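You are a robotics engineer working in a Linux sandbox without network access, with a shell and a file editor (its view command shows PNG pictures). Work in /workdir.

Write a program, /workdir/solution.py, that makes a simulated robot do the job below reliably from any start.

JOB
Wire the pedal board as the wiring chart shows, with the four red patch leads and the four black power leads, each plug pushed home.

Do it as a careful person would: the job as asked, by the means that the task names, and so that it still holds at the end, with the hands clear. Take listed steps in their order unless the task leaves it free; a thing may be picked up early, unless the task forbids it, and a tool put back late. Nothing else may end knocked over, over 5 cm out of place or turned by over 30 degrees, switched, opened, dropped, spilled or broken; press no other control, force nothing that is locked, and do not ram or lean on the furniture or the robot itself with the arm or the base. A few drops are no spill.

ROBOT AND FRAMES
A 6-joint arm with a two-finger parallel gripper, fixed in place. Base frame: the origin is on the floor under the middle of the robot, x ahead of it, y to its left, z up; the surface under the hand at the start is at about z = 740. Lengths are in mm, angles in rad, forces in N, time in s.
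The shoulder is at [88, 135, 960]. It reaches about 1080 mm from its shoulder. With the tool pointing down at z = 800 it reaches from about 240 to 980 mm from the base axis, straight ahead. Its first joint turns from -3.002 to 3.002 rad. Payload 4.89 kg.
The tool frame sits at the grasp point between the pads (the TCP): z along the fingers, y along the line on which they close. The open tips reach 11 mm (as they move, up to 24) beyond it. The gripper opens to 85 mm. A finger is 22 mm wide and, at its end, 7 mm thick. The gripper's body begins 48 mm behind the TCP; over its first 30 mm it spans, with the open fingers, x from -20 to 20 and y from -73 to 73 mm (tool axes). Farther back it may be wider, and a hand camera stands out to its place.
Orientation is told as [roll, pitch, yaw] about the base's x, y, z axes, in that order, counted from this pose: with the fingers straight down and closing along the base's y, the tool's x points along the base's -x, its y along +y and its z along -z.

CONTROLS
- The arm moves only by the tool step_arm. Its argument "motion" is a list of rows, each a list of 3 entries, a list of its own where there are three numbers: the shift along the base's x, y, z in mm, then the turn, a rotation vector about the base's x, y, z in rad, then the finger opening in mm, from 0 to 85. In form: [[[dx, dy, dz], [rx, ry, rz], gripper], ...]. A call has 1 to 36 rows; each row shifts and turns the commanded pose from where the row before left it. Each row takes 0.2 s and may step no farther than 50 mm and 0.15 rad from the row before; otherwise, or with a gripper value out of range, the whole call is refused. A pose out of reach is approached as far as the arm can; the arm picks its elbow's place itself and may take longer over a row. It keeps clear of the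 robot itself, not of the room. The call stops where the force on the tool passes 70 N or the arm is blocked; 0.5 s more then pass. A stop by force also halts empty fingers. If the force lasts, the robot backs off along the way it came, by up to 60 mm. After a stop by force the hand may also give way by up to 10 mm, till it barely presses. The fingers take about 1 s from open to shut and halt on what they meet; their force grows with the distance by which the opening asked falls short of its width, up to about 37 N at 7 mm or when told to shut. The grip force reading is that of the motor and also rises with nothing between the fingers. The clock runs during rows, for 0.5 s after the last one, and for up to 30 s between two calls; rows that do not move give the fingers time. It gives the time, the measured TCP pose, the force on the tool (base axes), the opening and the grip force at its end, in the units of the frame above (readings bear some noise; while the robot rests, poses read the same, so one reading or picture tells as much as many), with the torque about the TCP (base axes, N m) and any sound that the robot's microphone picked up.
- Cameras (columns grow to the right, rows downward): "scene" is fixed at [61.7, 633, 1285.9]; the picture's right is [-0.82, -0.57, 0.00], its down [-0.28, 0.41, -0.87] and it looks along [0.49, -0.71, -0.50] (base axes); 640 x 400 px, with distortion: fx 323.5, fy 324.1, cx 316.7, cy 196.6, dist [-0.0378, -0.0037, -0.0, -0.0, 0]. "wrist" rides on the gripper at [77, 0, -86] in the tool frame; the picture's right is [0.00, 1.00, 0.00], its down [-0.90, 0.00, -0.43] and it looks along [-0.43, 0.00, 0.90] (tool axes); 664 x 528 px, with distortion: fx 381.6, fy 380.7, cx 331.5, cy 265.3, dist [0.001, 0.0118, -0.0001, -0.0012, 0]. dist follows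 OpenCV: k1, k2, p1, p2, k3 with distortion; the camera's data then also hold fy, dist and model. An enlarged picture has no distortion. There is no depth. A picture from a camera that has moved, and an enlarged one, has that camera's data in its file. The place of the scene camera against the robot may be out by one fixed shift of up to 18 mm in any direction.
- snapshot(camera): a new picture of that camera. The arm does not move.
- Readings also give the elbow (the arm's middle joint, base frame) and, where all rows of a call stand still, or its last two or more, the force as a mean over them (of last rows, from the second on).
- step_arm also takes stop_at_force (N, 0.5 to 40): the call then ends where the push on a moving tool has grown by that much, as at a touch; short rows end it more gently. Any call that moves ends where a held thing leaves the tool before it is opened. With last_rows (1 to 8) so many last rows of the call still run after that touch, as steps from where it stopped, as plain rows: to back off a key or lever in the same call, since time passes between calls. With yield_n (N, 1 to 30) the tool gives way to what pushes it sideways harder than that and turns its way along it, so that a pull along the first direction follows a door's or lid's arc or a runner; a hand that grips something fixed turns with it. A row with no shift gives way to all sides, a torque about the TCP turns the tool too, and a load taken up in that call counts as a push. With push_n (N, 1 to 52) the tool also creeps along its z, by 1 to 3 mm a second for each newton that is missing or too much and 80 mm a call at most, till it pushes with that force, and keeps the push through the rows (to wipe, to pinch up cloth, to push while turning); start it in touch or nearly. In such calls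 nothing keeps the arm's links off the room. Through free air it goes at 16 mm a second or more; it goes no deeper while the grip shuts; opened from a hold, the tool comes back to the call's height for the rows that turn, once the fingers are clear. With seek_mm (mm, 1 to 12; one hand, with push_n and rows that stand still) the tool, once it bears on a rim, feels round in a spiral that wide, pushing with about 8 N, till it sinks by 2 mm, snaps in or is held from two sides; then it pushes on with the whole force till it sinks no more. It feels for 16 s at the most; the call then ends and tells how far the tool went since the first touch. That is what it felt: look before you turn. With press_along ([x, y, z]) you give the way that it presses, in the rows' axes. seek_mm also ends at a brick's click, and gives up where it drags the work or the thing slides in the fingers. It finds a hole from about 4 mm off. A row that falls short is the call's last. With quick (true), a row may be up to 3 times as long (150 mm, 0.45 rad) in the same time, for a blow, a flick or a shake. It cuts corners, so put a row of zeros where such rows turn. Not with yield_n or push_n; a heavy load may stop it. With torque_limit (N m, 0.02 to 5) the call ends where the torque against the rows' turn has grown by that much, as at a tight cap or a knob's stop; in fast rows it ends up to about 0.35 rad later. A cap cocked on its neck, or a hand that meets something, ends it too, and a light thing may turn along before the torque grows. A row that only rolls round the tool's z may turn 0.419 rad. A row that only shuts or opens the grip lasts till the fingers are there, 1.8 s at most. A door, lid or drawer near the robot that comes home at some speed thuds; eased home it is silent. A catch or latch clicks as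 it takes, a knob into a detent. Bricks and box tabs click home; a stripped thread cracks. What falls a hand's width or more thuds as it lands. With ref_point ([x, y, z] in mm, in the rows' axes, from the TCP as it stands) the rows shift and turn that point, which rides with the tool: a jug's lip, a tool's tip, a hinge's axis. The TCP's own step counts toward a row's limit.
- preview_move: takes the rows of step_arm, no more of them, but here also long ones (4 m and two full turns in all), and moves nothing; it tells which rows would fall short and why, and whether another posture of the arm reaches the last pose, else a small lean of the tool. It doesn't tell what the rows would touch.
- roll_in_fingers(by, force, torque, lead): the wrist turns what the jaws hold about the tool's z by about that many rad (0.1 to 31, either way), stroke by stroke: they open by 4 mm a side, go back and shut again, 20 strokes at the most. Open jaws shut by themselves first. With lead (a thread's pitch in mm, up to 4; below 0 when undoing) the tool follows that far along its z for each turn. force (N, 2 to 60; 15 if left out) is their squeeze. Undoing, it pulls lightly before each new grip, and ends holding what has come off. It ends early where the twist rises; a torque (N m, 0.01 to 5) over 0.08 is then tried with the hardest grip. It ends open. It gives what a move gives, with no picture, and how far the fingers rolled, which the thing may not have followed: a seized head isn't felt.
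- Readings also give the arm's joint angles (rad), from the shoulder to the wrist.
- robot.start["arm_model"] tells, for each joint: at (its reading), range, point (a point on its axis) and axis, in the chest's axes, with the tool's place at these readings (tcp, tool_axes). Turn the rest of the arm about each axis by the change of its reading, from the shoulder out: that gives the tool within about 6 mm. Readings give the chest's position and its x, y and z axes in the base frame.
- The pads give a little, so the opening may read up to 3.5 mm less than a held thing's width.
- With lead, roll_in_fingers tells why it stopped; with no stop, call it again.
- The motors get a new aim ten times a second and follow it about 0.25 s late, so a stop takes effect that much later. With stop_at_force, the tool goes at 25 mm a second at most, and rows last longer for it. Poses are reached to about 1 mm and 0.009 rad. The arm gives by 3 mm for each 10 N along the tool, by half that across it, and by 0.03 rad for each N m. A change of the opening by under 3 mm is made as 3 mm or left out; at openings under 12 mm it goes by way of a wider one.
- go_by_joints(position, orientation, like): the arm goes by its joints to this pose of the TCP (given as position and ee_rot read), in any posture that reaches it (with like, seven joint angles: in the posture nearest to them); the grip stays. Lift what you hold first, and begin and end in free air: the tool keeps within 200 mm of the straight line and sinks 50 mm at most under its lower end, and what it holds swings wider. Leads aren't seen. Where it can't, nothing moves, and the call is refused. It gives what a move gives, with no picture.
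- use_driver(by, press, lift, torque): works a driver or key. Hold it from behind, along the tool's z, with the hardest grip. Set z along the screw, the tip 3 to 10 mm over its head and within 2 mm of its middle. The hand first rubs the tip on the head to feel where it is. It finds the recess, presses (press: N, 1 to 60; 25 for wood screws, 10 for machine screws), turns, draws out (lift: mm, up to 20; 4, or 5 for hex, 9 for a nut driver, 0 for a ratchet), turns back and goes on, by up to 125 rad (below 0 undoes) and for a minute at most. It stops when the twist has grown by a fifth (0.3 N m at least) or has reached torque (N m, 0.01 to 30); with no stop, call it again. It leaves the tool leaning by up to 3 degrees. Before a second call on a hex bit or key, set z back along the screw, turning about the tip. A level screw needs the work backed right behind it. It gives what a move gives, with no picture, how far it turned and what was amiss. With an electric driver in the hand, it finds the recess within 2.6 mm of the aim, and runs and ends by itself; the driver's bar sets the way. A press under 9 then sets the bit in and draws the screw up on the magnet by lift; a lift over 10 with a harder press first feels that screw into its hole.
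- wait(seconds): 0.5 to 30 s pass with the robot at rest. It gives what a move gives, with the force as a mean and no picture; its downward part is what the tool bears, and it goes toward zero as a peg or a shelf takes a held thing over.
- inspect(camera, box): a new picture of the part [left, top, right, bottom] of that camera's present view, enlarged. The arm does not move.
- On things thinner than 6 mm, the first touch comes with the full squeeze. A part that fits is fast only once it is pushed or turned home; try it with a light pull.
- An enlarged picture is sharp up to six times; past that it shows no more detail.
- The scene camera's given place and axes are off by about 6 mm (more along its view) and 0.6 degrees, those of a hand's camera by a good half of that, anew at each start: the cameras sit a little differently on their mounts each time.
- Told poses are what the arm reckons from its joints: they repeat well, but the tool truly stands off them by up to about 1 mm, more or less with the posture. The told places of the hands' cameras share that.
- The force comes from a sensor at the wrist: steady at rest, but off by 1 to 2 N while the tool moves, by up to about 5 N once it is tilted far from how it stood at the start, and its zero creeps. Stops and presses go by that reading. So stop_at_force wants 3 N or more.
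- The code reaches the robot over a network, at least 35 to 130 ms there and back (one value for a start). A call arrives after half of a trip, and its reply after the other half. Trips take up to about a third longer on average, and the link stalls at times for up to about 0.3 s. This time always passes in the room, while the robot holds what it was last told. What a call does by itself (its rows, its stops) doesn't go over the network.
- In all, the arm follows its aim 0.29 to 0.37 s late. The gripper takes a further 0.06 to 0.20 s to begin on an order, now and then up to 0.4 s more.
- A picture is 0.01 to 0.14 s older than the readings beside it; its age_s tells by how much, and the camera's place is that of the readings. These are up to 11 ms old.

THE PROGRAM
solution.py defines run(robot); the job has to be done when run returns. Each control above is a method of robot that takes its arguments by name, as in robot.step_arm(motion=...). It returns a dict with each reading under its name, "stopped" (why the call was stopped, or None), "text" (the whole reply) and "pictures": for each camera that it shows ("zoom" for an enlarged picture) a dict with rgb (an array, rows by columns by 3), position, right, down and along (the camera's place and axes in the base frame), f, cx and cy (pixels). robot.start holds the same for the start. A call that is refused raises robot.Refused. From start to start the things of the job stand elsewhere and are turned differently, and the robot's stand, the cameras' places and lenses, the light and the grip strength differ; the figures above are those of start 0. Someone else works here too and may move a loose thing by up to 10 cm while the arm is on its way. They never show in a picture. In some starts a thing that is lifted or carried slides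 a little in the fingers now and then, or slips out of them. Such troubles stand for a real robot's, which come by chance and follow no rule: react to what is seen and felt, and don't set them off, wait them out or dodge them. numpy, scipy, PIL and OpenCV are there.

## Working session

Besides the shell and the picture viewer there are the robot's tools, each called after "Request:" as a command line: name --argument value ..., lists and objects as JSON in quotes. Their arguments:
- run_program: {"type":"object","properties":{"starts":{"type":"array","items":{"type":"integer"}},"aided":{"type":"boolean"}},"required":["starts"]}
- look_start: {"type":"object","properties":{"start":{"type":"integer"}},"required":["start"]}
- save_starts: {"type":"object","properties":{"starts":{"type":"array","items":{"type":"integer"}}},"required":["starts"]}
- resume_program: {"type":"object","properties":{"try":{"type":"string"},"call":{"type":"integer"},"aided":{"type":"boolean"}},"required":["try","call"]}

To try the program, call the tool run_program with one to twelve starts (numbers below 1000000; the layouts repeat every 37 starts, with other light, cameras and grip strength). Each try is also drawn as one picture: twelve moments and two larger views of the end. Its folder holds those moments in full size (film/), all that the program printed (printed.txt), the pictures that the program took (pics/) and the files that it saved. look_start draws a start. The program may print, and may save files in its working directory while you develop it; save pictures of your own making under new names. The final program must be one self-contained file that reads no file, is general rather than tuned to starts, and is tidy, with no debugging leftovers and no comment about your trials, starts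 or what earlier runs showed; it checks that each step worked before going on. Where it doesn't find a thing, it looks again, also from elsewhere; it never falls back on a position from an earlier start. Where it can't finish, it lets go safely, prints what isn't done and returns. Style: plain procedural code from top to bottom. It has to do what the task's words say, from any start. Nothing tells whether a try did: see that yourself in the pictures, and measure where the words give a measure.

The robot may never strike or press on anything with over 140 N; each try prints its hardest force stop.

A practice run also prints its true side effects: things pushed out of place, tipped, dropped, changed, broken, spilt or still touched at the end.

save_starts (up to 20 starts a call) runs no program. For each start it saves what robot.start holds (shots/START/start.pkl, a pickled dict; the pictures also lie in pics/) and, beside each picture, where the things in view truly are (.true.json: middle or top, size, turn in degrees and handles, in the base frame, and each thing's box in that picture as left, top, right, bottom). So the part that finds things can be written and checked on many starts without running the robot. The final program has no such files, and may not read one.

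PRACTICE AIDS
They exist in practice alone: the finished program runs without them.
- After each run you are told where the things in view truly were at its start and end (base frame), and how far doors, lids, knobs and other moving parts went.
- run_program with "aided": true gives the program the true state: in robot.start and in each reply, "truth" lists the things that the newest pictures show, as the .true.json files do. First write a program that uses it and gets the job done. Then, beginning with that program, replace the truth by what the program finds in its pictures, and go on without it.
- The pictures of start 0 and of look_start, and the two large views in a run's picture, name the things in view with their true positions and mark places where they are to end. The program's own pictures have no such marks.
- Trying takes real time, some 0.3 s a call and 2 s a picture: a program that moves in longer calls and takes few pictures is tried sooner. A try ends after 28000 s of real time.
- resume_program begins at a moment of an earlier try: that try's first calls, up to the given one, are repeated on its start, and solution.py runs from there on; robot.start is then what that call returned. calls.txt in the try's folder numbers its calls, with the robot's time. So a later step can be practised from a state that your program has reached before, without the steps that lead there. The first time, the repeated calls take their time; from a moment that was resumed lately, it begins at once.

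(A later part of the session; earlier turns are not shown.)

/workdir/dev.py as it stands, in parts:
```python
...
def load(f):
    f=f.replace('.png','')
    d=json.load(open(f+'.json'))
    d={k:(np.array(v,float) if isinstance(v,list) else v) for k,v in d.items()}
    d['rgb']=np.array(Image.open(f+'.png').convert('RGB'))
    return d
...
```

Request:
run_program --starts '[0,2,5,6,8,10,11,12]' --aided true

```text
start 0: the program ran to its end; ended at 792 s after 407 calls; force stops 0; side effects: none; picture: runs/022_start0/film.png
truly, at the start (base frame, mm): red patch lead middle [440.0, -735.0, 743.0]; red patch plug middle [542.0, -754.0, 747.0], turned -89.0 degrees; red patch plug middle [541.0, -712.0, 747.0], turned -89.0 degrees; black power lead middle [515.0, -656.0, 742.0]; black power lead middle [521.0, -579.0, 742.0]; black power plug middle [620.0, -588.0, 746.0], turned -83.0 degrees; red patch lead middle [475.0, -483.0, 743.0]; red patch plug middle [577.0, -497.0, 747.0], turned -86.0 degrees; red patch plug middle [575.0, -455.0, 747.0], turned -86.0 degrees; black power lead middle [502.0, -411.0, 742.0]; black power plug middle [601.0, -418.0, 746.0], turned -82.0 degrees; black power plug middle [595.0, -376.0, 746.0], turned -82.0 degrees; red patch lead middle [520.0, -304.0, 743.0]; red patch plug middle [619.0, -336.0, 747.0], turned -96.0 degrees; red patch plug middle [623.0, -294.0, 747.0], turned -96.0 degrees; black power lead middle [499.0, -220.0, 742.0]
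truly, at the end (base frame, mm): red patch lead middle [574.0, -661.0, 765.0]; red patch plug middle [674.0, -687.0, 775.0], turned -92.0 degrees; red patch plug middle [676.0, -645.0, 775.0], turned -92.0 degrees; black power lead middle [581.0, -578.0, 760.0]; black power plug middle [669.0, -614.0, 775.0], turned -92.0 degrees; black power plug middle [673.0, -513.0, 775.0], turned -92.0 degrees; black power lead middle [583.0, -618.0, 763.0]; black power plug middle [664.0, -717.0, 775.0], turned -93.0 degrees; black power plug middle [672.0, -543.0, 775.0], turned -92.0 degrees; red patch lead middle [591.0, -495.0, 762.0]; red patch plug middle [678.0, -583.0, 775.0], turned -93.0 degrees; red patch plug middle [685.0, -413.0, 775.0], turned -92.0 degrees; black power lead middle [583.0, -429.0, 759.0]; black power plug middle [674.0, -483.0, 775.0], turned -93.0 degrees; black power plug middle [678.0, -382.0, 775.0], turned -92.0 degrees; red patch lead middle [588.0, -327.0, 764.0]
All eight leads are wired as the chart shows, each plug home.

start 2: the program ran to its end; ended at 771 s after 412 calls; force stops 0; side effects: none; picture: runs/022_start2/film.png
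truly, at the start (base frame, mm): red patch lead middle [566.0, -719.0, 743.0]; red patch plug middle [669.0, -732.0, 747.0], turned -86.0 degrees; red patch plug middle [666.0, -691.0, 747.0], turned -86.0 degrees; black power lead middle [524.0, -631.0, 742.0]; black power plug middle [619.0, -657.0, 746.0], turned -93.0 degrees; black power plug middle [621.0, -615.0, 746.0], turned -93.0 degrees; black power lead middle [593.0, -587.0, 742.0]; black power plug middle [691.0, -611.0, 746.0], turned -85.0 degrees; black power plug middle [687.0, -569.0, 746.0], turned -85.0 degrees; red patch lead middle [544.0, -453.0, 743.0]; red patch plug middle [639.0, -495.0, 747.0], turned -102.0 degrees; red patch plug middle [648.0, -454.0, 747.0], turned -102.0 degrees; black power lead middle [565.0, -389.0, 742.0]; black power plug middle [662.0, -410.0, 746.0], turned -90.0 degrees; black power plug middle [662.0, -368.0, 746.0], turned -90.0 degrees; red patch lead middle [522.0, -319.0, 743.0]
truly, at the end (base frame, mm): red patch lead middle [630.0, -655.0, 763.0]; red patch plug middle [731.0, -676.0, 775.0], turned -90.0 degrees; red patch plug middle [731.0, -634.0, 775.0], turned -90.0 degrees; black power lead middle [636.0, -619.0, 765.0]; black power plug middle [723.0, -707.0, 775.0], turned -90.0 degrees; black power plug middle [722.0, -532.0, 775.0], turned -90.0 degrees; black power lead middle [630.0, -546.0, 758.0]; black power plug middle [723.0, -603.0, 775.0], turned -90.0 degrees; black power plug middle [722.0, -502.0, 775.0], turned -90.0 degrees; red patch lead middle [640.0, -489.0, 762.0]; red patch plug middle [731.0, -572.0, 775.0], turned -90.0 degrees; red patch plug middle [730.0, -403.0, 775.0], turned -89.0 degrees; black power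 lead middle [628.0, -422.0, 759.0]; black power plug middle [722.0, -472.0, 775.0], turned -90.0 degrees; black power plug middle [722.0, -371.0, 775.0], turned -90.0 degrees; red patch lead middle [629.0, -321.0, 764.0]
All eight leads are wired as the chart shows, each plug home.

start 5: the program ran to its end; ended at 806 s after 415 calls; force stops 0; side effects: none; picture: runs/022_start5/film.png
truly, at the start (base frame, mm): red patch lead middle [499.0, -690.0, 743.0]; red patch plug middle [603.0, -695.0, 747.0], turned -81.0 degrees; red patch plug middle [596.0, -653.0, 747.0], turned -81.0 degrees; black power lead middle [440.0, -571.0, 742.0]; black power plug middle [534.0, -599.0, 746.0], turned -95.0 degrees; black power plug middle [538.0, -558.0, 746.0], turned -95.0 degrees; black power lead middle [519.0, -528.0, 742.0]; black power plug middle [616.0, -552.0, 746.0], turned -89.0 degrees; black power plug middle [615.0, -510.0, 746.0], turned -89.0 degrees; red patch lead middle [487.0, -407.0, 743.0]; red patch plug middle [586.0, -436.0, 747.0], turned -94.0 degrees; red patch plug middle [590.0, -394.0, 747.0], turned -94.0 degrees; black power lead middle [502.0, -350.0, 742.0]; black power plug middle [601.0, -359.0, 746.0], turned -83.0 degrees; black power plug middle [596.0, -318.0, 746.0], turned -83.0 degrees; red patch lead middle [467.0, -246.0, 744.0]
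truly, at the end (base frame, mm): red patch lead middle [565.0, -614.0, 763.0]; red patch plug middle [666.0, -634.0, 775.0], turned -89.0 degrees; red patch plug middle [666.0, -592.0, 775.0], turned -89.0 degrees; black power lead middle [571.0, -577.0, 765.0]; black power plug middle [658.0, -665.0, 775.0], turned -90.0 degrees; black power plug middle [657.0, -490.0, 775.0], turned -89.0 degrees; black power lead middle [564.0, -508.0, 758.0]; black power plug middle [657.0, -561.0, 775.0], turned -90.0 degrees; black power plug middle [656.0, -460.0, 775.0], turned -89.0 degrees; red patch lead middle [574.0, -450.0, 762.0]; red patch plug middle [665.0, -530.0, 775.0], turned -90.0 degrees; red patch plug middle [663.0, -361.0, 775.0], turned -89.0 degrees; black power lead middle [562.0, -382.0, 758.0]; black power plug middle [656.0, -430.0, 775.0], turned -90.0 degrees; black power plug middle [655.0, -330.0, 775.0], turned -89.0 degrees; red patch lead middle [562.0, -279.0, 764.0]
All eight leads are wired as the chart shows, each plug home.

start 6: the program crashed; ended at 892 s after 448 calls; force stops 0; side effects: pb plug patch0b is still touched; picture: runs/022_start6/film.png
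truly, at the start (base frame, mm): red patch lead middle [503.0, -703.0, 745.0]; red patch plug middle [580.0, -774.0, 747.0], turned -121.0 degrees; red patch plug middle [600.0, -738.0, 747.0], turned -121.0 degrees; black power lead middle [468.0, -660.0, 742.0]; black power plug middle [566.0, -676.0, 746.0], turned -94.0 degrees; black power plug middle [564.0, -638.0, 746.0], turned -88.0 degrees; black power lead middle [510.0, -593.0, 742.0]; black power plug middle [609.0, -591.0, 746.0], turned -76.0 degrees; black power plug middle [600.0, -550.0, 746.0], turned -76.0 degrees; red patch lead middle [490.0, -465.0, 743.0]; red patch plug middle [588.0, -498.0, 747.0], turned -97.0 degrees; red patch plug middle [593.0, -456.0, 747.0], turned -97.0 degrees; black power lead middle [508.0, -380.0, 742.0]; black power plug middle [606.0, -398.0, 746.0], turned -88.0 degrees; black power plug middle [604.0, -356.0, 746.0], turned -88.0 degrees; red patch lead middle [500.0, -302.0, 743.0]
truly, at the end (base frame, mm): red patch lead middle [562.0, -657.0, 764.0]; red patch plug middle [664.0, -680.0, 775.0], turned -91.0 degrees; red patch plug middle [663.0, -638.0, 775.0], turned -92.0 degrees; black power lead middle [569.0, -569.0, 760.0]; black power plug middle [657.0, -607.0, 775.0], turned -91.0 degrees; black power lead middle [575.0, -607.0, 759.0]; black power plug middle [655.0, -710.0, 775.0], turned -92.0 degrees; black power plug middle [659.0, -536.0, 775.0], turned -92.0 degrees; red patch lead middle [578.0, -488.0, 761.0]; red patch plug middle [666.0, -576.0, 775.0], turned -92.0 degrees; red patch plug middle [671.0, -406.0, 775.0], turned -91.0 degrees; black power lead middle [569.0, -424.0, 758.0]; black power plug middle [663.0, -375.0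, 775.0], turned -91.0 degrees; red patch lead middle [572.0, -321.0, 764.0]; red patch plug middle [672.0, -344.0, 775.0], turned -91.0 degrees; red patch plug middle [673.0, -302.0, 775.0], turned -91.0 degrees
Traceback (most recent call last):
  File "solution.py", line 1183, in run
    wire_board()
    ~~~~~~~~~~^^
  File "solution.py", line 1162, in wire_board
    state.home = check_seats(MATES)
                 ~~~~~~~~~~~^^^^^^^
  File "solution.py", line 1134, in check_seats
    state.heard = "snap" * (gap < 1)
                  ~~~~~~~^~~~~~~~~~~
TypeError: can't multiply sequence by non-int of type 'numpy.bool'

start 8: the program ran to its end; ended at 823 s after 407 calls; force stops 0; side effects: none; picture: runs/022_start8/film.png
truly, at the start (base frame, mm): red patch lead middle [514.0, -811.0, 743.0]; red patch plug middle [614.0, -782.0, 747.0], turned -60.0 degrees; red patch plug middle [593.0, -745.0, 747.0], turned -60.0 degrees; black power lead middle [539.0, -668.0, 742.0]; black power plug middle [637.0, -678.0, 746.0], turned -84.0 degrees; black power plug middle [633.0, -636.0, 746.0], turned -84.0 degrees; black power lead middle [530.0, -531.0, 742.0]; black power plug middle [622.0, -567.0, 746.0], turned -102.0 degrees; black power plug middle [629.0, -527.0, 746.0], turned -99.0 degrees; red patch lead middle [481.0, -472.0, 743.0]; red patch plug middle [583.0, -492.0, 747.0], turned -91.0 degrees; red patch plug middle [582.0, -450.0, 747.0], turned -89.0 degrees; black power lead middle [527.0, -389.0, 742.0]; black power plug middle [624.0, -409.0, 746.0], turned -90.0 degrees; black power plug middle [624.0, -367.0, 746.0], turned -90.0 degrees; red patch lead middle [516.0, -312.0, 743.0]
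truly, at the end (base frame, mm): red patch lead middle [591.0, -666.0, 765.0]; red patch plug middle [692.0, -688.0, 775.0], turned -88.0 degrees; red patch plug middle [691.0, -646.0, 775.0], turned -88.0 degrees; black power lead middle [592.0, -586.0, 760.0]; black power plug middle [682.0, -616.0, 775.0], turned -88.0 degrees; black power plug middle [678.0, -515.0, 775.0], turned -87.0 degrees; black power lead middle [597.0, -626.0, 762.0]; black power plug middle [685.0, -719.0, 775.0], turned -89.0 degrees; black power plug middle [679.0, -545.0, 775.0], turned -88.0 degrees; red patch lead middle [596.0, -503.0, 762.0]; red patch plug middle [689.0, -584.0, 775.0], turned -89.0 degrees; red patch plug middle [683.0, -415.0, 775.0], turned -87.0 degrees; black power lead middle [582.0, -437.0, 758.0]; black power plug middle [677.0, -485.0, 775.0], turned -88.0 degrees; black power plug middle [674.0, -384.0, 775.0], turned -88.0 degrees; red patch lead middle [579.0, -336.0, 764.0]
All eight leads are wired as the chart shows, each plug home.

start 10: the program ran to its end; ended at 807 s after 403 calls; force stops 0; side effects: none; picture: runs/022_start10/film.png
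truly, at the start (base frame, mm): red patch lead middle [493.0, -662.0, 743.0]; red patch plug middle [558.0, -744.0, 747.0], turned -130.0 degrees; red patch plug middle [585.0, -711.0, 747.0], turned -130.0 degrees; black power lead middle [505.0, -600.0, 742.0]; black power plug middle [594.0, -649.0, 746.0], turned -110.0 degrees; black power plug middle [599.0, -610.0, 746.0], turned -110.0 degrees; black power lead middle [524.0, -538.0, 742.0]; black power plug middle [615.0, -571.0, 746.0], turned -97.0 degrees; black power plug middle [625.0, -530.0, 746.0], turned -93.0 degrees; red patch lead middle [483.0, -468.0, 743.0]; red patch plug middle [583.0, -495.0, 747.0], turned -93.0 degrees; red patch plug middle [586.0, -453.0, 747.0], turned -93.0 degrees; black power lead middle [512.0, -382.0, 742.0]; black power plug middle [605.0, -418.0, 746.0], turned -99.0 degrees; black power plug middle [611.0, -376.0, 746.0], turned -99.0 degrees; red patch lead middle [479.0, -317.0, 743.0]
truly, at the end (base frame, mm): red patch lead middle [588.0, -661.0, 764.0]; red patch plug middle [690.0, -678.0, 775.0], turned -87.0 degrees; red patch plug middle [688.0, -636.0, 775.0], turned -88.0 degrees; black power lead middle [586.0, -573.0, 760.0]; black power plug middle [678.0, -606.0, 775.0], turned -87.0 degrees; black power plug middle [674.0, -505.0, 775.0], turned -87.0 degrees; black power lead middle [595.0, -614.0, 761.0]; black power plug middle [682.0, -709.0, 775.0], turned -89.0 degrees; black power plug middle [675.0, -535.0, 775.0], turned -88.0 degrees; red patch lead middle [591.0, -493.0, 762.0]; red patch plug middle [685.0, -574.0, 775.0], turned -88.0 degrees; red patch plug middle [678.0, -405.0, 775.0], turned -87.0 degrees; black power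 lead middle [577.0, -428.0, 759.0]; black power plug middle [672.0, -475.0, 775.0], turned -88.0 degrees; black power plug middle [668.0, -374.0, 775.0], turned -87.0 degrees; red patch lead middle [573.0, -327.0, 764.0]
All eight leads are wired as the chart shows, each plug home.

start 11: the program crashed; ended at 1041 s after 533 calls; force stops 0; side effects: pb plug feed3b is still touched; picture: runs/022_start11/film.png
truly, at the start (base frame, mm): red patch lead middle [519.0, -727.0, 743.0]; red patch plug middle [613.0, -769.0, 747.0], turned -103.0 degrees; red patch plug middle [622.0, -728.0, 747.0], turned -103.0 degrees; black power lead middle [545.0, -667.0, 742.0]; black power plug middle [644.0, -675.0, 746.0], turned -82.0 degrees; black power plug middle [638.0, -633.0, 746.0], turned -82.0 degrees; black power lead middle [571.0, -540.0, 742.0]; black power plug middle [664.0, -574.0, 746.0], turned -98.0 degrees; black power plug middle [670.0, -532.0, 746.0], turned -98.0 degrees; red patch lead middle [573.0, -475.0, 743.0]; red patch plug middle [674.0, -497.0, 747.0], turned -91.0 degrees; red patch plug middle [674.0, -455.0, 747.0], turned -91.0 degrees; black power lead middle [575.0, -418.0, 742.0]; black power plug middle [674.0, -419.0, 746.0], turned -79.0 degrees; black power plug middle [666.0, -378.0, 746.0], turned -79.0 degrees; red patch lead middle [511.0, -314.0, 743.0]
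truly, at the end (base frame, mm): red patch lead middle [649.0, -662.0, 764.0]; red patch plug middle [751.0, -680.0, 775.0], turned -88.0 degrees; red patch plug middle [749.0, -638.0, 775.0], turned -88.0 degrees; black power lead middle [649.0, -577.0, 760.0]; black power plug middle [740.0, -608.0, 775.0], turned -88.0 degrees; black power plug middle [737.0, -507.0, 775.0], turned -87.0 degrees; black power lead middle [661.0, -613.0, 757.0]; black power plug middle [743.0, -711.0, 775.0], turned -89.0 degrees; black power plug middle [738.0, -537.0, 775.0], turned -88.0 degrees; red patch lead middle [654.0, -494.0, 761.0]; red patch plug middle [747.0, -576.0, 775.0], turned -89.0 degrees; red patch plug middle [742.0, -407.0, 775.0], turned -88.0 degrees; black power lead middle [641.0, -431.0, 758.0]; black power plug middle [736.0, -477.0, 775.0], turned -88.0 degrees; black power plug middle [732.0, -376.0, 775.0], turned -88.0 degrees; red patch lead middle [638.0, -335.0, 766.0]
Traceback (most recent call last):
  File "solution.py", line 1183, in run
    wire_board()
    ~~~~~~~~~~^^
  File "solution.py", line 1162, in wire_board
    state.home = check_seats(MATES)
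                 ~~~~~~~~~~~^^^^^^^
  File "solution.py", line 1134, in check_seats
    state.heard = "snap" * (gap < 1)
                  ~~~~~~~^~~~~~~~~~~
TypeError: can't multiply sequence by non-int of type 'numpy.bool'

start 12: the program ran to its end; ended at 798 s after 417 calls; force stops 0; side effects: none; picture: runs/022_start12/film.png
truly, at the start (base frame, mm): red patch lead middle [559.0, -704.0, 743.0]; red patch plug middle [656.0, -741.0, 747.0], turned -99.0 degrees; red patch plug middle [662.0, -699.0, 747.0], turned -99.0 degrees; black power lead middle [567.0, -588.0, 742.0]; black power plug middle [664.0, -609.0, 746.0], turned -90.0 degrees; black power plug middle [664.0, -568.0, 746.0], turned -90.0 degrees; black power lead middle [537.0, -509.0, 742.0]; black power plug middle [635.0, -525.0, 746.0], turned -87.0 degrees; black power plug middle [633.0, -483.0, 746.0], turned -87.0 degrees; red patch lead middle [509.0, -414.0, 743.0]; red patch plug middle [608.0, -447.0, 747.0], turned -96.0 degrees; red patch plug middle [612.0, -405.0, 747.0], turned -97.0 degrees; black power lead middle [535.0, -349.0, 742.0]; black power plug middle [632.0, -368.0, 746.0], turned -89.0 degrees; black power plug middle [632.0, -326.0, 746.0], turned -89.0 degrees; red patch lead middle [527.0, -270.0, 743.0]
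truly, at the end (base frame, mm): red patch lead middle [633.0, -641.0, 764.0]; red patch plug middle [734.0, -663.0, 775.0], turned -90.0 degrees; red patch plug middle [734.0, -621.0, 775.0], turned -90.0 degrees; black power lead middle [641.0, -606.0, 758.0]; black power plug middle [725.0, -694.0, 775.0], turned -91.0 degrees; black power plug middle [727.0, -519.0, 775.0], turned -90.0 degrees; black power lead middle [633.0, -540.0, 758.0]; black power plug middle [726.0, -590.0, 775.0], turned -91.0 degrees; black power plug middle [727.0, -489.0, 775.0], turned -90.0 degrees; red patch lead middle [645.0, -474.0, 763.0]; red patch plug middle [735.0, -559.0, 775.0], turned -91.0 degrees; red patch plug middle [736.0, -390.0, 775.0], turned -90.0 degrees; black power lead middle [634.0, -410.0, 759.0]; black power plug middle [727.0, -459.0, 775.0], turned -91.0 degrees; black power plug middle [728.0, -358.0, 775.0], turned -90.0 degrees; red patch lead middle [636.0, -306.0, 764.0]
All eight leads are wired as the chart shows, each plug home.
```

```bash
cd /workdir; python summ.py 022; cat > seats.py <<'E'
import pickle,glob,numpy as np,sys
from types import SimpleNamespace
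for d in sorted(glob.glob('runs/%s*'%sys.argv[1])):
    L=[l.split() for l in open(d+'/log.txt').read().replace('[',' ').replace(']',' ').replace('(',' ').replace(')',' ').split('\n') if l]
    S=[l for l in L if l[2]=='seat'];B=np.array([l[3:9] for l in L if l[2]=='board'],float)
    print(d[9:],' '.join(l[5] if l[5]=='None' else '%.1f'%float(l[5]) for l in S),'| minfit',min([l[7] for l in S if len(l)>7],default=0),'| board %.2f %.1f'%(B[:,:2].min(),abs(B[:,2:]).max()))
E
python seats.py 022
```

```text
022_start0  0:Su3/s 1:Ch9/s 2:ChO/s-5+ 3:DeI+ 4:Dr9/s 5:Su1+ 6:PhO+ 7:ChI/sw+ 8:Su2/s 9:Ph9+ 10:PhI+ 11:DrO+ 12:Su4/s 13:De9+/BOARDMOVED 14:DeO/s-8+ 15:AmI+ END16 OK
022_start2  0:Su3/s 1:Ch9/s 2:Su2+ 3:Ph9/s 4:ChO/s-9+ 5:DeI--+ 6:PhO/sw/s-10+ 7:ChI/sw+ 8:PhI+ 9:DrO+ 10:Su4/s 11:De9+ 12:DeO+ 13:AmI+/BOARDMOVED 14:Su1/s 15:Dr9/s END16 OK
022_start5  0:Su2/s 1:Ph9/s 2:PhO+ 3:ChI+ 4:PhI+ 5:DrO+ [6:7leads] [7:7leads] 8:Su3/SIDE+ 9:Ch9/s 10:ChO+ 11:DeI/s-6+ 12:Su4+ 13:De9/s 14:DeO+ 15:AmI+ 16:Su1/sw/s 17:Dr9/sw/s END16 OK
022_start6  0:Su1/s 1:Dr9/s 2:Su3/s 3:Ch9/s 4:ChO/s-7+ 5:DeI/ASIDE/blk4 6:DeI/ASIDE/blk4 7:PhO+ 8:ChI/sw+ 9:Su2/s 10:Ph9/SIDE/s 11:PhI-----/BOARDMOVED 12:DrO+ 13:Su4/s 14:De9/s 15:DeO+ 16:AmI/s-1+ 17:DeI/SIDE-+ | ~~~~^^^^^^^
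  File "solution.py", line 1134, in check_seats
    state.heard = "snap" * (gap < 1)
                  ~~~~~~~^~~~~~~~~~~
TypeError: can't multiply sequence by non-int of type 'numpy.bool'
022_start8  0:Su3/s 1:Ch9/s 2:ChO+ 3:DeI+ 4:Dr9/s 5:Su1/s 6:PhO+ 7:ChI/sw--+ 8:Su2/s 9:Ph9/s 10:PhI+ 11:DrO+ 12:Su4/s 13:De9/s 14:DeO/s-9+ 15:AmI/s-3+ END16 OK
022_start10  0:Su3/s 1:Ch9/s 2:Dr9/s 3:Su1/s 4:PhO+ 5:ChI/sw+ 6:Su2/s 7:Ph9/s 8:ChO+ 9:DeI+ 10:PhI+ 11:DrO+ 12:Su4/s 13:De9+ 14:DeO+ 15:AmI+ END16 OK
022_start11  0:Su3/s 1:Ch9/s 2:ChO+ 3:DeI/ASIDE/blk8 4:DeI/ASIDEc/w8.1 5:Dr9/s/BOARDMOVED 6:Su1/s 7:PhO+ 8:ChI/sw+ 9:Su2/s 10:Ph9/SIDE/s/BOARDMOVED 11:PhI/s-9+/BOARDMOVED 12:DrO+/BOARDMOVED 13:Su4/s 14:De9/s 15:DeI/SIDE 16:DeI/SIDE 17:DeI/ASIDEc/w8.1 18:DeO+ 19:AmI+/BOARDMOVED 20:DeI/SIDE 21:DeI/ASIDE/blk3 22:DeI/sw+ | ~~~~^^^^^^^
  File "solution.py", line 1134, in check_seats
    state.heard = "snap" * (gap < 1)
                  ~~~~~~~^~~~~~~~~~~
TypeError: can't multiply sequence by non-int of type 'numpy.bool'
022_start12  0:Su1/s 1:Dr9/s 2:Ph9/s 3:Su2/s 4:PhO+ 5:ChI+ 6:Su3+ 7:Ch9/s 8:ChO+ 9:DeI+ 10:PhI/sw+ 11:DrO+ 12:Su4+ 13:De9/s 14:DeO/s-8+ 15:AmI/s-8+ END16 OK
start0 0.2 0.2 0.2 0.5 0.5 0.2 0.0 0.5 0.5 0.5 0.8 0.8 1.0 1.2 1.0 1.0 | minfit 0.60 | board 0.96 1.2
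start10 1.0 1.2 1.2 1.8 1.2 1.2 1.8 1.2 1.0 1.0 1.5 1.5 1.2 1.5 1.2 1.2 | minfit 0.56 | board 0.96 0.8
start11 0.8 0.8 1.0 1.0 1.0 1.0 1.0 1.0 1.0 0.8 1.0 1.0 1.2 -1.0 1.2 1.2 | minfit 0.57 | board 0.95 4.0
start12 1.5 1.8 1.8 1.5 1.8 1.2 1.8 1.2 1.2 1.2 1.5 1.5 1.5 1.5 1.5 1.0 | minfit 0.60 | board 0.95 0.7
start2 0.8 0.8 0.8 1.0 0.8 0.8 0.2 0.8 1.0 0.8 1.0 1.0 1.0 1.0 1.2 1.2 | minfit 0.58 | board 0.97 1.0
start5 2.5 2.0 2.0 1.5 1.5 1.5 1.0 1.2 1.8 1.5 1.2 1.5 1.2 1.5 1.2 1.0 | minfit 0.59 | board 0.95 0.7
start6 1.2 1.2 1.0 -1.0 1.0 1.0 1.2 0.8 1.0 1.0 0.8 1.2 1.0 1.0 -0.2 0.8 0.8 | minfit 0.58 | board 0.95 2.4
start8 1.0 1.2 1.2 1.2 1.0 1.0 1.2 1.2 0.8 0.8 0.8 1.0 1.2 1.5 1.2 1.2 | minfit 0.57 | board 0.97 0.4
```

```bash
cd /workdir && for s in 0 2 6 11; do echo start$s; grep " board" runs/022_start$s/log.txt | tr -d '()[]' | awk '{printf "%s:%.1f,%.1f/%.1f,%.1f ",$1,$6,$7,$8,$9}'; echo; done; grep -A16 "JOB.*PHASE IN" runs/022_start6/log.txt | cut -c1-150; python - <<'E'
from PIL import Image
def crop(f,y0,y1):
    im=Image.open(f); x=lambda y:int(599-y-90)
    return im.crop((x(y1),0,x(y0),250)).resize((390,375))
fs=['runs/022_start6/s%02d.jpg'%k for k in (4,5,7,17)]+['runs/022_start11/s%02d.jpg'%k for k in (2,3,4,15,17,20,21,22)]
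M=Image.new('RGB',(390*4,375*3))
for k,f in enumerate(fs):M.paste(crop(f,90,350),(390*(k%4),375*(k//4)))
M.save('/tmp/m.png')
E
```

```text
start0
31:0.0,0.0/0.0,-0.0 77:0.1,-0.1/0.1,0.0 121:0.0,0.1/0.1,0.1 171:0.1,0.0/0.3,0.0 214:0.2,0.0/0.3,0.1 263:0.5,0.3/0.3,0.4 304:0.3,-0.2/0.2,-0.1 350:0.6,-0.1/0.5,0.2 397:0.6,0.0/0.4,-0.0 444:0.9,0.3/0.7,0.4 488:0.5,-0.1/0.4,-0.0 535:0.9,-0.1/0.6,0.1 581:0.8,-0.2/0.3,-0.1 632:0.6,-0.2/0.3,-0.1 676:1.2,-0.0/0.7,0.1 678:-0.3,-0.2/-0.2,-0.2 729:-0.5,0.0/-0.2,-0.1 773:-0.3,0.1/0.0,0.1 
start2
29:0.0,0.0/0.0,-0.0 73:0.0,-0.3/0.2,-0.1 115:0.2,-0.2/0.1,-0.1 157:-0.3,-0.1/-0.3,-0.3 200:0.1,-0.0/0.2,-0.0 248:0.1,0.0/0.2,-0.2 295:0.2,0.2/0.7,0.2 349:0.1,-0.2/0.6,-0.2 394:0.4,-0.2/0.9,-0.1 438:0.3,-0.0/0.8,-0.0 481:0.2,-0.1/0.6,-0.2 530:0.3,0.2/0.8,-0.1 573:0.2,0.1/0.7,0.1 617:0.1,0.2/0.5,0.1 660:0.3,0.2/1.0,0.0 661:-0.1,-0.1/-0.2,-0.2 707:0.1,-0.1/-0.1,-0.0 753:0.0,-0.4/0.0,-0.5 
start6
31:0.0,-0.0/0.0,-0.0 75:0.1,0.0/0.3,0.2 122:-0.1,0.1/0.2,-0.0 168:0.2,-0.6/0.3,-0.4 211:0.1,0.0/0.1,-0.1 260:-0.2,-0.2/-0.1,-0.2 286:-0.3,0.3/-0.3,0.2 312:0.2,0.2/0.2,0.1 358:-0.0,-0.0/0.1,-0.0 405:0.2,-0.1/0.3,-0.1 453:-0.1,0.2/0.0,0.0 506:0.2,-0.2/0.2,-0.2 567:2.4,-0.4/0.6,-0.6 568:-0.1,0.2/-0.1,0.0 614:0.1,0.1/0.2,0.1 666:0.0,0.0/0.1,-0.1 715:-0.0,0.0/-0.1,-0.1 762:0.2,0.1/0.1,0.0 815:0.2,0.0/0.2,0.1 867:0.1,-0.0/0.1,-0.1 
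start11
32:0.0,-0.0/0.0,-0.0 77:0.1,0.0/0.1,0.1 121:0.2,0.2/0.3,0.3 166:0.2,-0.1/0.3,0.0 192:0.0,0.0/0.1,0.1 221:0.1,0.2/0.0,0.4 270:3.9,-0.3/1.2,-0.2 272:0.0,-0.2/0.1,0.0 316:-0.0,-0.4/0.0,-0.3 362:0.1,-0.2/-0.2,-0.0 409:0.0,-0.3/0.0,-0.2 458:0.2,-0.2/0.0,-0.1 510:2.2,-0.1/0.2,-0.1 512:0.1,-0.7/0.1,-0.7 564:1.4,-0.4/0.6,-0.2 566:-0.5,-0.2/-0.4,-0.4 613:4.0,-0.2/0.9,-0.1 615:0.1,-0.7/0.2,-0.5 667:-0.1,-0.5/-0.1,-0.4 713:0.0,-0.3/0.4,-0.3 745:-0.0,-0.5/0.3,-0.4 777:0.0,-0.4/0.3,-0.4 805:0.0,-0.6/0.6,-0.5 851:-0.1,-0.6/0.8,-0.5 896:0.1,-0.6/3.7,-0.6 898:0.2,0.7/0.2,0.8 929:0.1,0.7/0.0,0.9 971:0.4,0.7/0.2,0.5 1017:0.4,0.8/0.2,0.9 
  506 p46 JOB <red [ -58.2 -253.8    7. ] y-0.53 p0.00 > PHASE IN
  513 p48 close <red [ -58.2 -253.8    7. ] y-0.53 p0.00 > <red [ -58.5 -252.3    6.8] y-0.51 p-0.02 > 0.74
  513 p48 crowded -11.22
  520 p48 down 0.00 [0. 0. 0.] [0.54 0.47 0.03] [-0.1 -0.1  0.9] False
  521 p48 grip 14.00 30.10 [-0.04 -0.1   1.11]
  530 p48 carried 0.00 True 14.00 [-0.09 -0.4  -0.2 ] None
  531 p48 before [-34.26   0.29  -0.24] [ 0.31 -0.39  0.4 ] False
  537 p48 push PHASE IN [-2.95  0.34 -1.34] [ 9.88 -2.5  -3.3 ] (-0.04 -0.08 -0.07)  True
  540 p48 push PHASE IN [-2.62 -0.65 -0.54] [-15.93   1.18  -4.52] (0.16 0.24 0.10)  False
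  543 p48 push PHASE IN [-0.33 -0.28 -0.64] [-11.95   0.47  -2.04] (0.10 0.23 0.06)  False
  546 p48 push PHASE IN [-0.92 -0.6  -0.44] [-14.33   0.74  -7.86] (0.15 0.31 0.07)  False
  550 p48 push PHASE IN [ 2.18 -0.51 -0.14] [-13.65   2.39  -4.78] (0.14 0.22 0.11)  False
  551 p48 pressed [ 2.17 -0.41 -0.24] [-6.5   0.01 -5.36] 
  564 p49 seat PHASE IN [ 1.25 -0.9 ] 0.64
  567 p49 board (0.95 0.95) [ 2.42 -0.36] [ 0.63 -0.63]
  567 p49 NOTE BOARDMOVED
  568 p49 board (0.97 0.98) [-0.1   0.21] [-0.05  0.  ]
```

View /tmp/m.png

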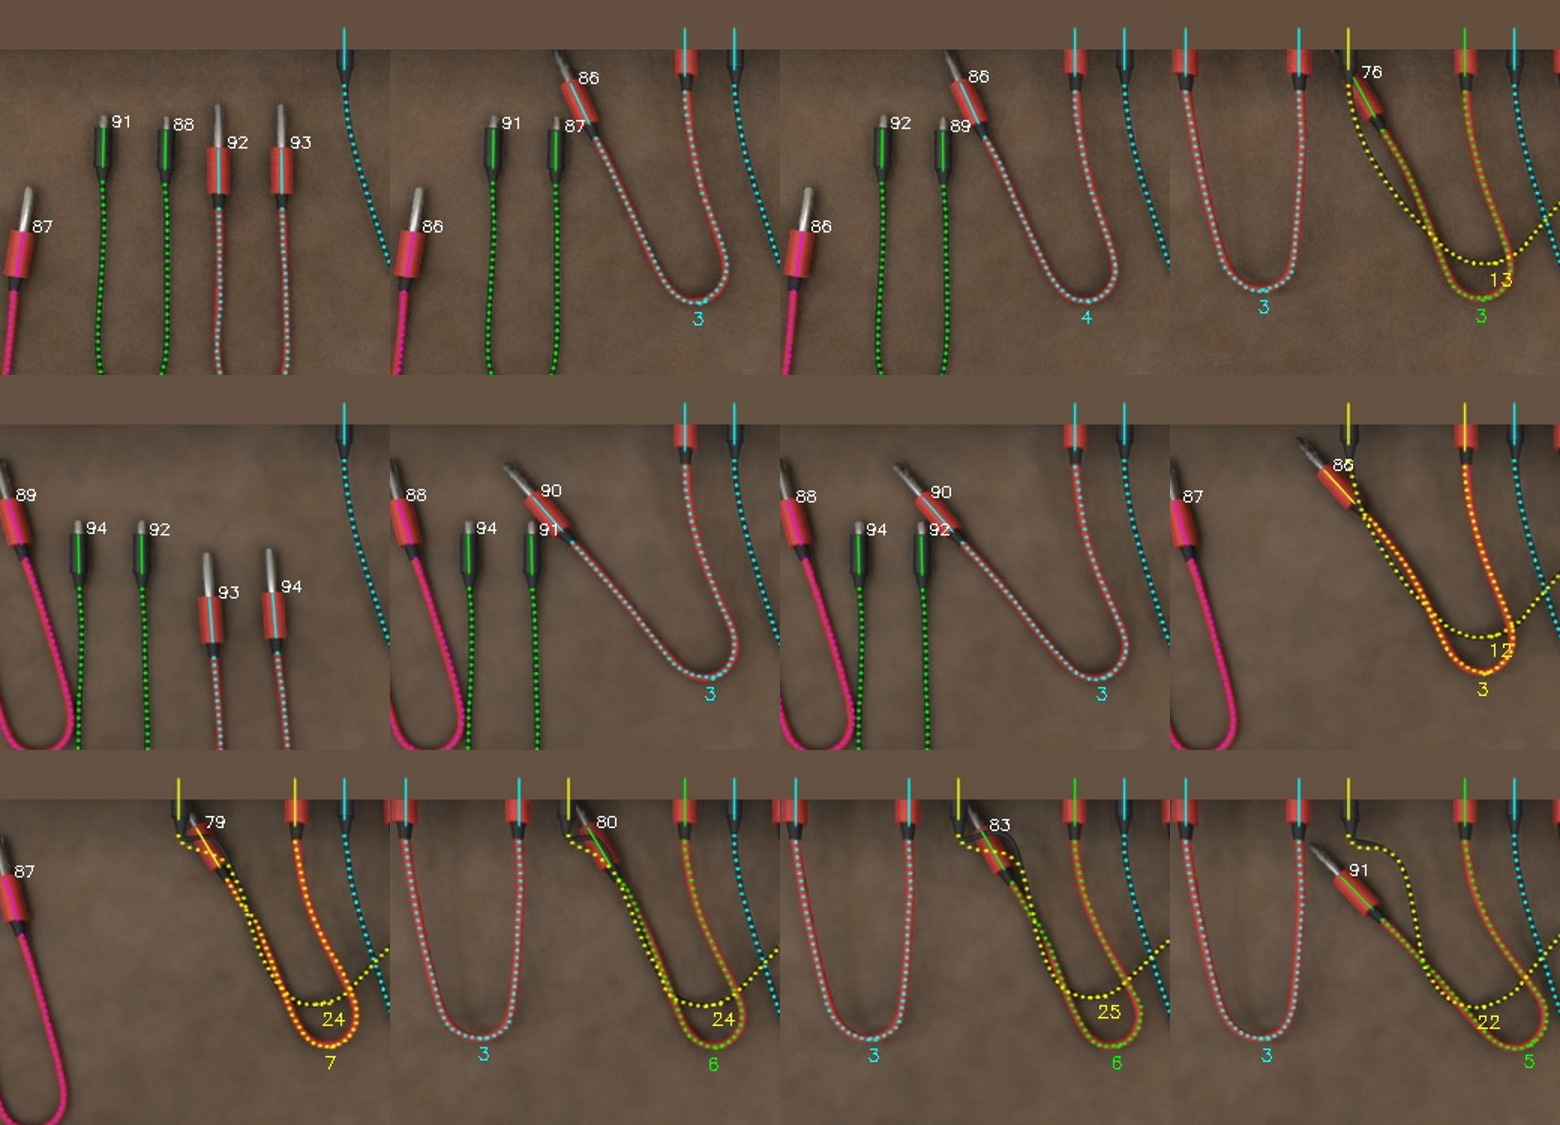

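```bash
cd /workdir && cat > pushes.py <<'E'
import pickle,glob,numpy as np,sys
from types import SimpleNamespace
for d in sorted(sum([glob.glob('runs/%s'%a) for a in sys.argv[1:]],[])):
    log=pickle.load(open(d+'/log.pkl','rb'));o=''
    for e in log:
        if e[1]=='JOB': n=e[3]
        elif e[1]=='before':o+='\n  %-10s'%n
        elif e[1]=='rim': o+=' rim%.1f'%e[2][0]
        elif e[1]=='seek': o+=' seek(%.1f %.1f %.1f)%s'%(*e[2],'*' if 'snap' in e[4] else '')
        elif e[1]=='push': o+=' (%.1f %.1f %.1f)[%.0f %.0f %.0f]%s'%(*e[3],*e[4],'*' if 'snap' in e[6] else '')
        elif e[1]=='pressed': o+=' P%.1f[%.0f %.0f %.0f]'%(e[2][0],*e[3])
    print(d,o)
E
python pushes.py 022_start11 022_start6 022_start2
```

```text
runs/022_start11 
  SUPPLY 3   rim-6.8 seek(1.7 0.3 0.8)* P1.1[-21 4 2]
  CHORUS 9V  rim-9.2 seek(1.1 0.1 0.6)* P0.9[-23 3 2]
  CHORUS OUT (1.1 0.1 -0.6)[-19 2 0]* P1.1[-24 3 3]
  DRIVE 9V   rim-7.2 seek(2.3 0.5 0.8)* P3.8[-15 4 0]
  SUPPLY 1   rim-7.3 seek(0.7 -0.3 0.6)* P0.4[-21 5 1]
  PHASE OUT  (1.0 -0.4 -0.6)[-17 4 2]* P1.1[-20 6 2]
  CHORUS IN  (1.1 0.1 -0.7)[-15 0 -0]* P1.2[-20 1 2]
  SUPPLY 2   rim-6.8 seek(0.9 -0.4 0.2)* P0.5[-22 4 2]
  PHASE 9V   rim-9.2 seek(1.0 -0.5 0.6)* P1.5[-19 5 2]
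  PHASE IN   rim-26.6 seek(-8.8 -0.7 -0.1) (1.9 -0.2 -1.1)[-14 5 -0]* P2.8[-17 6 1]
  DRIVE OUT  (3.9 -0.5 -0.7)[-11 2 -3]* P5.2[-14 3 -1]
  SUPPLY 4   rim-7.7 seek(0.4 -0.8 0.4)* P-0.1[-21 5 2]
  DELAY 9V   rim-9.1 seek(1.4 -1.2 1.3)* P1.4[-22 2 2]
  DELAY OUT  (1.8 -0.4 -0.8)[-17 -0 -1]* P2.3[-20 0 1]
  AMP IN     (3.3 -0.2 -0.4)[-10 -1 -1]* P5.8[-13 -0 1]
  DELAY IN   (1.9 0.6 -0.9)[-17 2 -0]* P1.9[-22 1 2]
runs/022_start2 
  SUPPLY 3   rim-6.7 seek(0.6 -0.6 1.0)* P0.4[-24 3 3]
  CHORUS 9V  rim-6.7 seek(1.0 -0.3 0.8)* P0.9[-24 2 3]
  SUPPLY 2   (0.4 -0.3 0.1)[-16 1 2]* P0.4[-16 1 2]
  PHASE 9V   rim-9.0 seek(0.8 -0.5 0.5)* P0.3[-22 4 2]
  CHORUS OUT rim-26.8 seek(-8.6 -0.3 -0.7) (1.8 -0.3 -0.5)[-17 3 2]* P1.9[-20 4 3]
  DELAY IN   (-10.8 -0.1 -0.7)[6 -1 -4] (0.6 -0.2 -0.4)[-16 -2 -6] (2.3 -0.2 -0.6)[-13 -1 -2]* P2.3[-15 -1 -2]
  PHASE OUT  rim-27.5 seek(-9.6 -0.9 -0.7) (1.9 0.3 -0.6)[-14 4 -1]* P2.0[-18 3 -1]
  CHORUS IN  (1.4 -0.2 -0.3)[-17 2 -0]* P1.4[-22 2 2]
  PHASE IN   (1.5 -0.3 -0.1)[-16 3 -2]* P1.6[-21 4 -0]
  DRIVE OUT  (0.1 -0.1 0.4)[-18 6 1]* P0.1[-18 6 1]
  SUPPLY 4   rim-6.5 seek(0.9 -0.2 0.1)* P1.0[-23 4 4]
  DELAY 9V   (1.2 -0.1 -0.9)[-18 1 -0]* P1.3[-21 2 2]
  DELAY OUT  (2.2 -0.4 -0.7)[-17 -0 -1]* P2.3[-22 2 2]
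  AMP IN     (2.7 -0.3 -0.9)[-13 1 0]* P2.8[-22 3 4]
  SUPPLY 1   rim-9.5 seek(1.3 -0.9 1.1)* P0.5[-23 6 3]
  DRIVE 9V   rim-10.7 seek(-0.2 -0.3 1.6)* P-0.8[-21 8 1]
runs/022_start6 
  SUPPLY 1   rim-7.1 seek(1.1 0.4 0.5)* P0.5[-22 1 2]
  DRIVE 9V   rim-7.2 seek(0.5 -0.3 0.3)* P0.3[-20 7 1]
  SUPPLY 3   rim-6.6 seek(1.0 0.2 0.1)* P0.9[-21 1 2]
  CHORUS 9V  rim-10.3 seek(0.2 0.1 1.4)* P0.0[-22 2 4]
  CHORUS OUT rim-27.2 seek(-6.5 -0.3 -0.2) (1.2 0.2 -0.8)[-17 2 1]* P1.2[-21 1 3]
  PHASE OUT  (1.4 0.2 -0.5)[-18 3 1]* P1.4[-22 3 1]
  CHORUS IN  (1.2 0.1 -0.4)[-18 -0 -0]* P1.3[-22 0 2]
  SUPPLY 2   rim-7.5 seek(0.6 0.1 0.1)* P0.3[-22 3 3]
  PHASE 9V   rim-6.6 seek(1.0 -0.2 0.7)* P0.8[-21 5 2]
  PHASE IN   (-3.0 0.3 -1.3)[10 -3 -3] (-2.6 -0.7 -0.5)[-16 1 -5] (-0.3 -0.3 -0.6)[-12 0 -2] (-0.9 -0.6 -0.4)[-14 1 -8] (2.2 -0.5 -0.1)[-14 2 -5] P2.2[-7 0 -5]
  DRIVE OUT  (1.4 -0.4 -0.5)[-16 5 1]* P1.5[-19 6 1]
  SUPPLY 4   rim-7.3 seek(1.1 0.1 -0.3)* P0.4[-21 4 3]
  DELAY 9V   rim-7.1 seek(0.6 0.7 1.3)* P0.0[-25 -2 1]
  DELAY OUT  (0.8 0.0 -0.2)[-20 3 3]* P0.9[-23 2 4]
  AMP IN     rim-26.9 seek(-0.9 0.1 0.5) (1.1 0.1 -1.3)[-19 -0 1]* P1.1[-23 -2 3]
  DELAY IN   (-5.7 0.2 -0.1)[9 -0 0] (0.9 -0.4 0.2)[-11 0 -1]* P0.8[-10 2 1]
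```

```bash
cd /workdir && for s in 6 11; do grep -A7 "JOB.*DELAY IN" runs/022_start$s/log.txt | grep -v "board\|SURVEY\|JOB\|^--" | sed 's/close <[^>]*>/close/' | cut -c1-130; done; grep -B2 -A8 "JOB.*SUPPLY 3" runs/022_start5/log.txt | cut -c1-130
```

```text
  267 p24 close <red [-26.8 230.    7. ] y0.42 p-0.02 > 0.74
  267 p24 crowded 1.58
  267 p24 aside <red [-26.8 230.    7. ] y0.42 p-0.02 > [-58.67 215.59   7.87] 7.00 0.87 <red [-46.3 210.8   7. ] y0.35 p0.00 >
  274 p24 down 0.00 [0. 0. 0.] [ 0.58 -0.83  4.16] [-0.48 -0.71  1.1 ] True
  293 p28 close <red [-27.3 229.8   7.5] y0.42 p-0.02 > 0.77
  293 p28 crowded 0.32
  293 p28 aside <red [-27.3 229.8   7.5] y0.42 p-0.02 > [-56.5  216.78   8.16] 7.00 1.16 <red [-46.8 210.7   7. ] y0.35 p0.00 >
  300 p28 down 0.00 [0. 0. 0.] [-0.33 -0.49  3.98] [-0.17 -1.01  1.2 ] True
  823 p73 close <red [-24.3 228.3   7.6] y0.53 p-0.03 > 0.64
  823 p73 crowded -2.67
  828 p73 down 0.00 [ -6.18 -21.04  15.92] [ 0.07 -0.5  -0.45] [-0.4   0.09  0.1 ] False
  834 p73 down2 [-0.17 -0.38 -0.04] [-0.18 -0.71  1.5 ] False
  835 p73 grip 14.00 29.60 [-2.32 -0.37  0.87]
  843 p73 carried 45.90 True 14.00 [0.5  0.01 0.4 ] None
  844 p73 before [-34.24   0.51   0.2 ] [0.59 0.32 0.3 ] False
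  174 p16 close <red [-53.1 254.3   6.6] y0.71 p-0.02 > 0.73
  174 p16 crowded 4.04
  174 p16 aside <red [-53.1 254.3   6.6] y0.71 p-0.02 > [-42.45 263.37   6.3 ] 3.20 3.80 <red [-50.1 231.1   7. ] y0.35 p0.00 >
  180 p16 down 0.00 [0. 0. 0.] [ 0.46 -0.31  8.36] [0.  0.1 0.4] True
  199 p20 close <red [-53.5 254.1   6.9] y0.71 p-0.02 > 0.73
  199 p20 crowded 3.78
  199 p20 aside <red [-53.5 254.1   6.9] y0.71 p-0.02 > [-86.32 224.76   6.98] 2.50 0.00 <red [-73.5 224.1   7. ] y0.71 p0.00 >
  206 p20 down 0.00 [0. 0. 0.] [-0.24 -0.   -0.14] [0.51 0.29 0.  ] False
  208 p20 grip 8.10 31.80 [0.36 0.22 0.04]
  721 p64 close <red [-35.7 245.6   7. ] y0.73 p-0.05 > 0.74
  721 p64 crowded -2.37
  726 p64 down 0.00 [-18.08  20.05  15.32] [-0.04  0.62  0.17] [ 1.39 -0.26  0.  ] False
  732 p64 down2 [ 0.32 -0.22  8.69] [-0.96  1.04  0.5 ] True
  752 p68 close <red [-22.3 221.3   6.6] y0.53 p-0.03 > 0.58
  752 p68 crowded -3.44
  758 p68 down 0.00 [-24.42  10.02  14.86] [-0.43  0.11  0.04] [ 1.09 -0.35  0.5 ] False
  764 p68 down2 [-0.28 -0.6   8.49] [-1.17  0.75  1.7 ] True
  784 p72 close <red [-23.5 217.9   6.5] y0.51 p-0.04 > 0.57
  784 p72 crowded -1.85
  784 p72 aside <red [-23.5 217.9   6.5] y0.51 p-0.04 > [-61.68 195.95   6.98] 2.50 0.00 <red [-63.5 223.9   7. ] y0.51 p0.00 >
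  791 p72 down 0.00 [0. 0. 0.] [ 0.46  0.06 -0.04] [0.81 0.17 0.9 ] False
  793 p72 grip 8.10 32.30 [0.42 0.23 0.37]
  905 p84 close <red [-23.3 217.6   6.5] y0.51 p-0.03 > 0.63
  905 p84 crowded -3.86
  910 p84 down 0.00 [-24.17  10.62  14.84] [ 0.26  0.33 -0.28] [0.62 0.68 0.5 ] False
  915 p84 down2 [-0.08 -0.37  5.55] [-0.08  0.5   0.3 ] True
  936 p88 close <red [-26.1 215.1   7.5] y0.51 p-0.01 > 0.73
  936 p88 crowded -2.11
  936 p88 aside <red [-26.1 215.1   7.5] y0.51 p-0.01 > [-56.59 197.98   7.84] 7.00 0.84 <red [-54.9 224.6   7. ] y0.35 p0.00 >
  943 p88 down 0.00 [0. 0. 0.] [0.18 0.61 3.13] [0.53 0.78 1.9 ] True
  945 p88 grip 13.60 31.80 [0.37 0.72 1.11]
  953 p88 carried 61.69 True 13.60 [ 0.6   0.08 -0.2 ] None
  978 p92 close <red [-55.9 236.1   6.8] y0.76 p-0.03 > 0.70
  978 p92 crowded -7.03
  985 p92 down 0.00 [-1.45 -1.37  0.  ] [0.25 0.27 0.31] [0.53 0.78 0.2 ] False
  988 p92 grip 13.90 31.70 [0.57 0.48 0.  ]
  995 p92 carried 22.62 True 13.90 [ 0.82  0.67 -0.5 ] None
  997 p92 before [-34.25  -0.25  -0.08] [ 0.82  0.47 -0.1 ] False
 1003 p92 push DELAY IN [ 1.9   0.62 -0.88] [-17.2    2.06  -0.27] (-0.02 0.41 0.06) snap False
  306 p28 SURVEY 7 7 (4 4 3 18 9 9 7) .
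  310 p30 SURVEY 8 8 (5 5 2 3 8 8 7 5) .
  310 p30 JOB <black [-54.3  88.9   5.8] y0.15 p0.00 > SUPPLY 3
  317 p32 close <black [-54.3  88.9   5.8] y0.15 p0.00 > <black [-53.1  88.3   5.9] y0.11 p-0.01 > 0.73
  317 p32 crowded -2.71
  323 p32 down 0.00 [-1.62 14.91 12.92] [-0.44  0.48  0.08] [ 0.4 -0.3  0.8] False
  328 p32 down2 [-0.51 -0.12  0.41] [-0.8   0.31  1.2 ] False
  330 p32 grip 11.60 30.80 [-1.2  -0.34  0.53]
  338 p32 carried 0.00 True 11.60 [ 0.29 -0.7  -0.3 ] None
  340 p32 before [-13.54   0.24   0.31] [ 0.19 -0.7   0.3 ] False
  345 p32 push SUPPLY 3 [ 1.76 -0.1   0.01] [-14.84  -0.65   1.39] (0.11 0.33 0.02) snap False
```

```bash
cd /workdir && python - <<'E'
from PIL import Image
M=Image.new('RGB',(920,3*300))
for k in range(3): M.paste(Image.open('runs/022_start5/s%02d.jpg'%(6+k)).crop((0,10,920,310)),(0,300*k))
M.save('/tmp/m.png')
E
```

```text
(no output)
```

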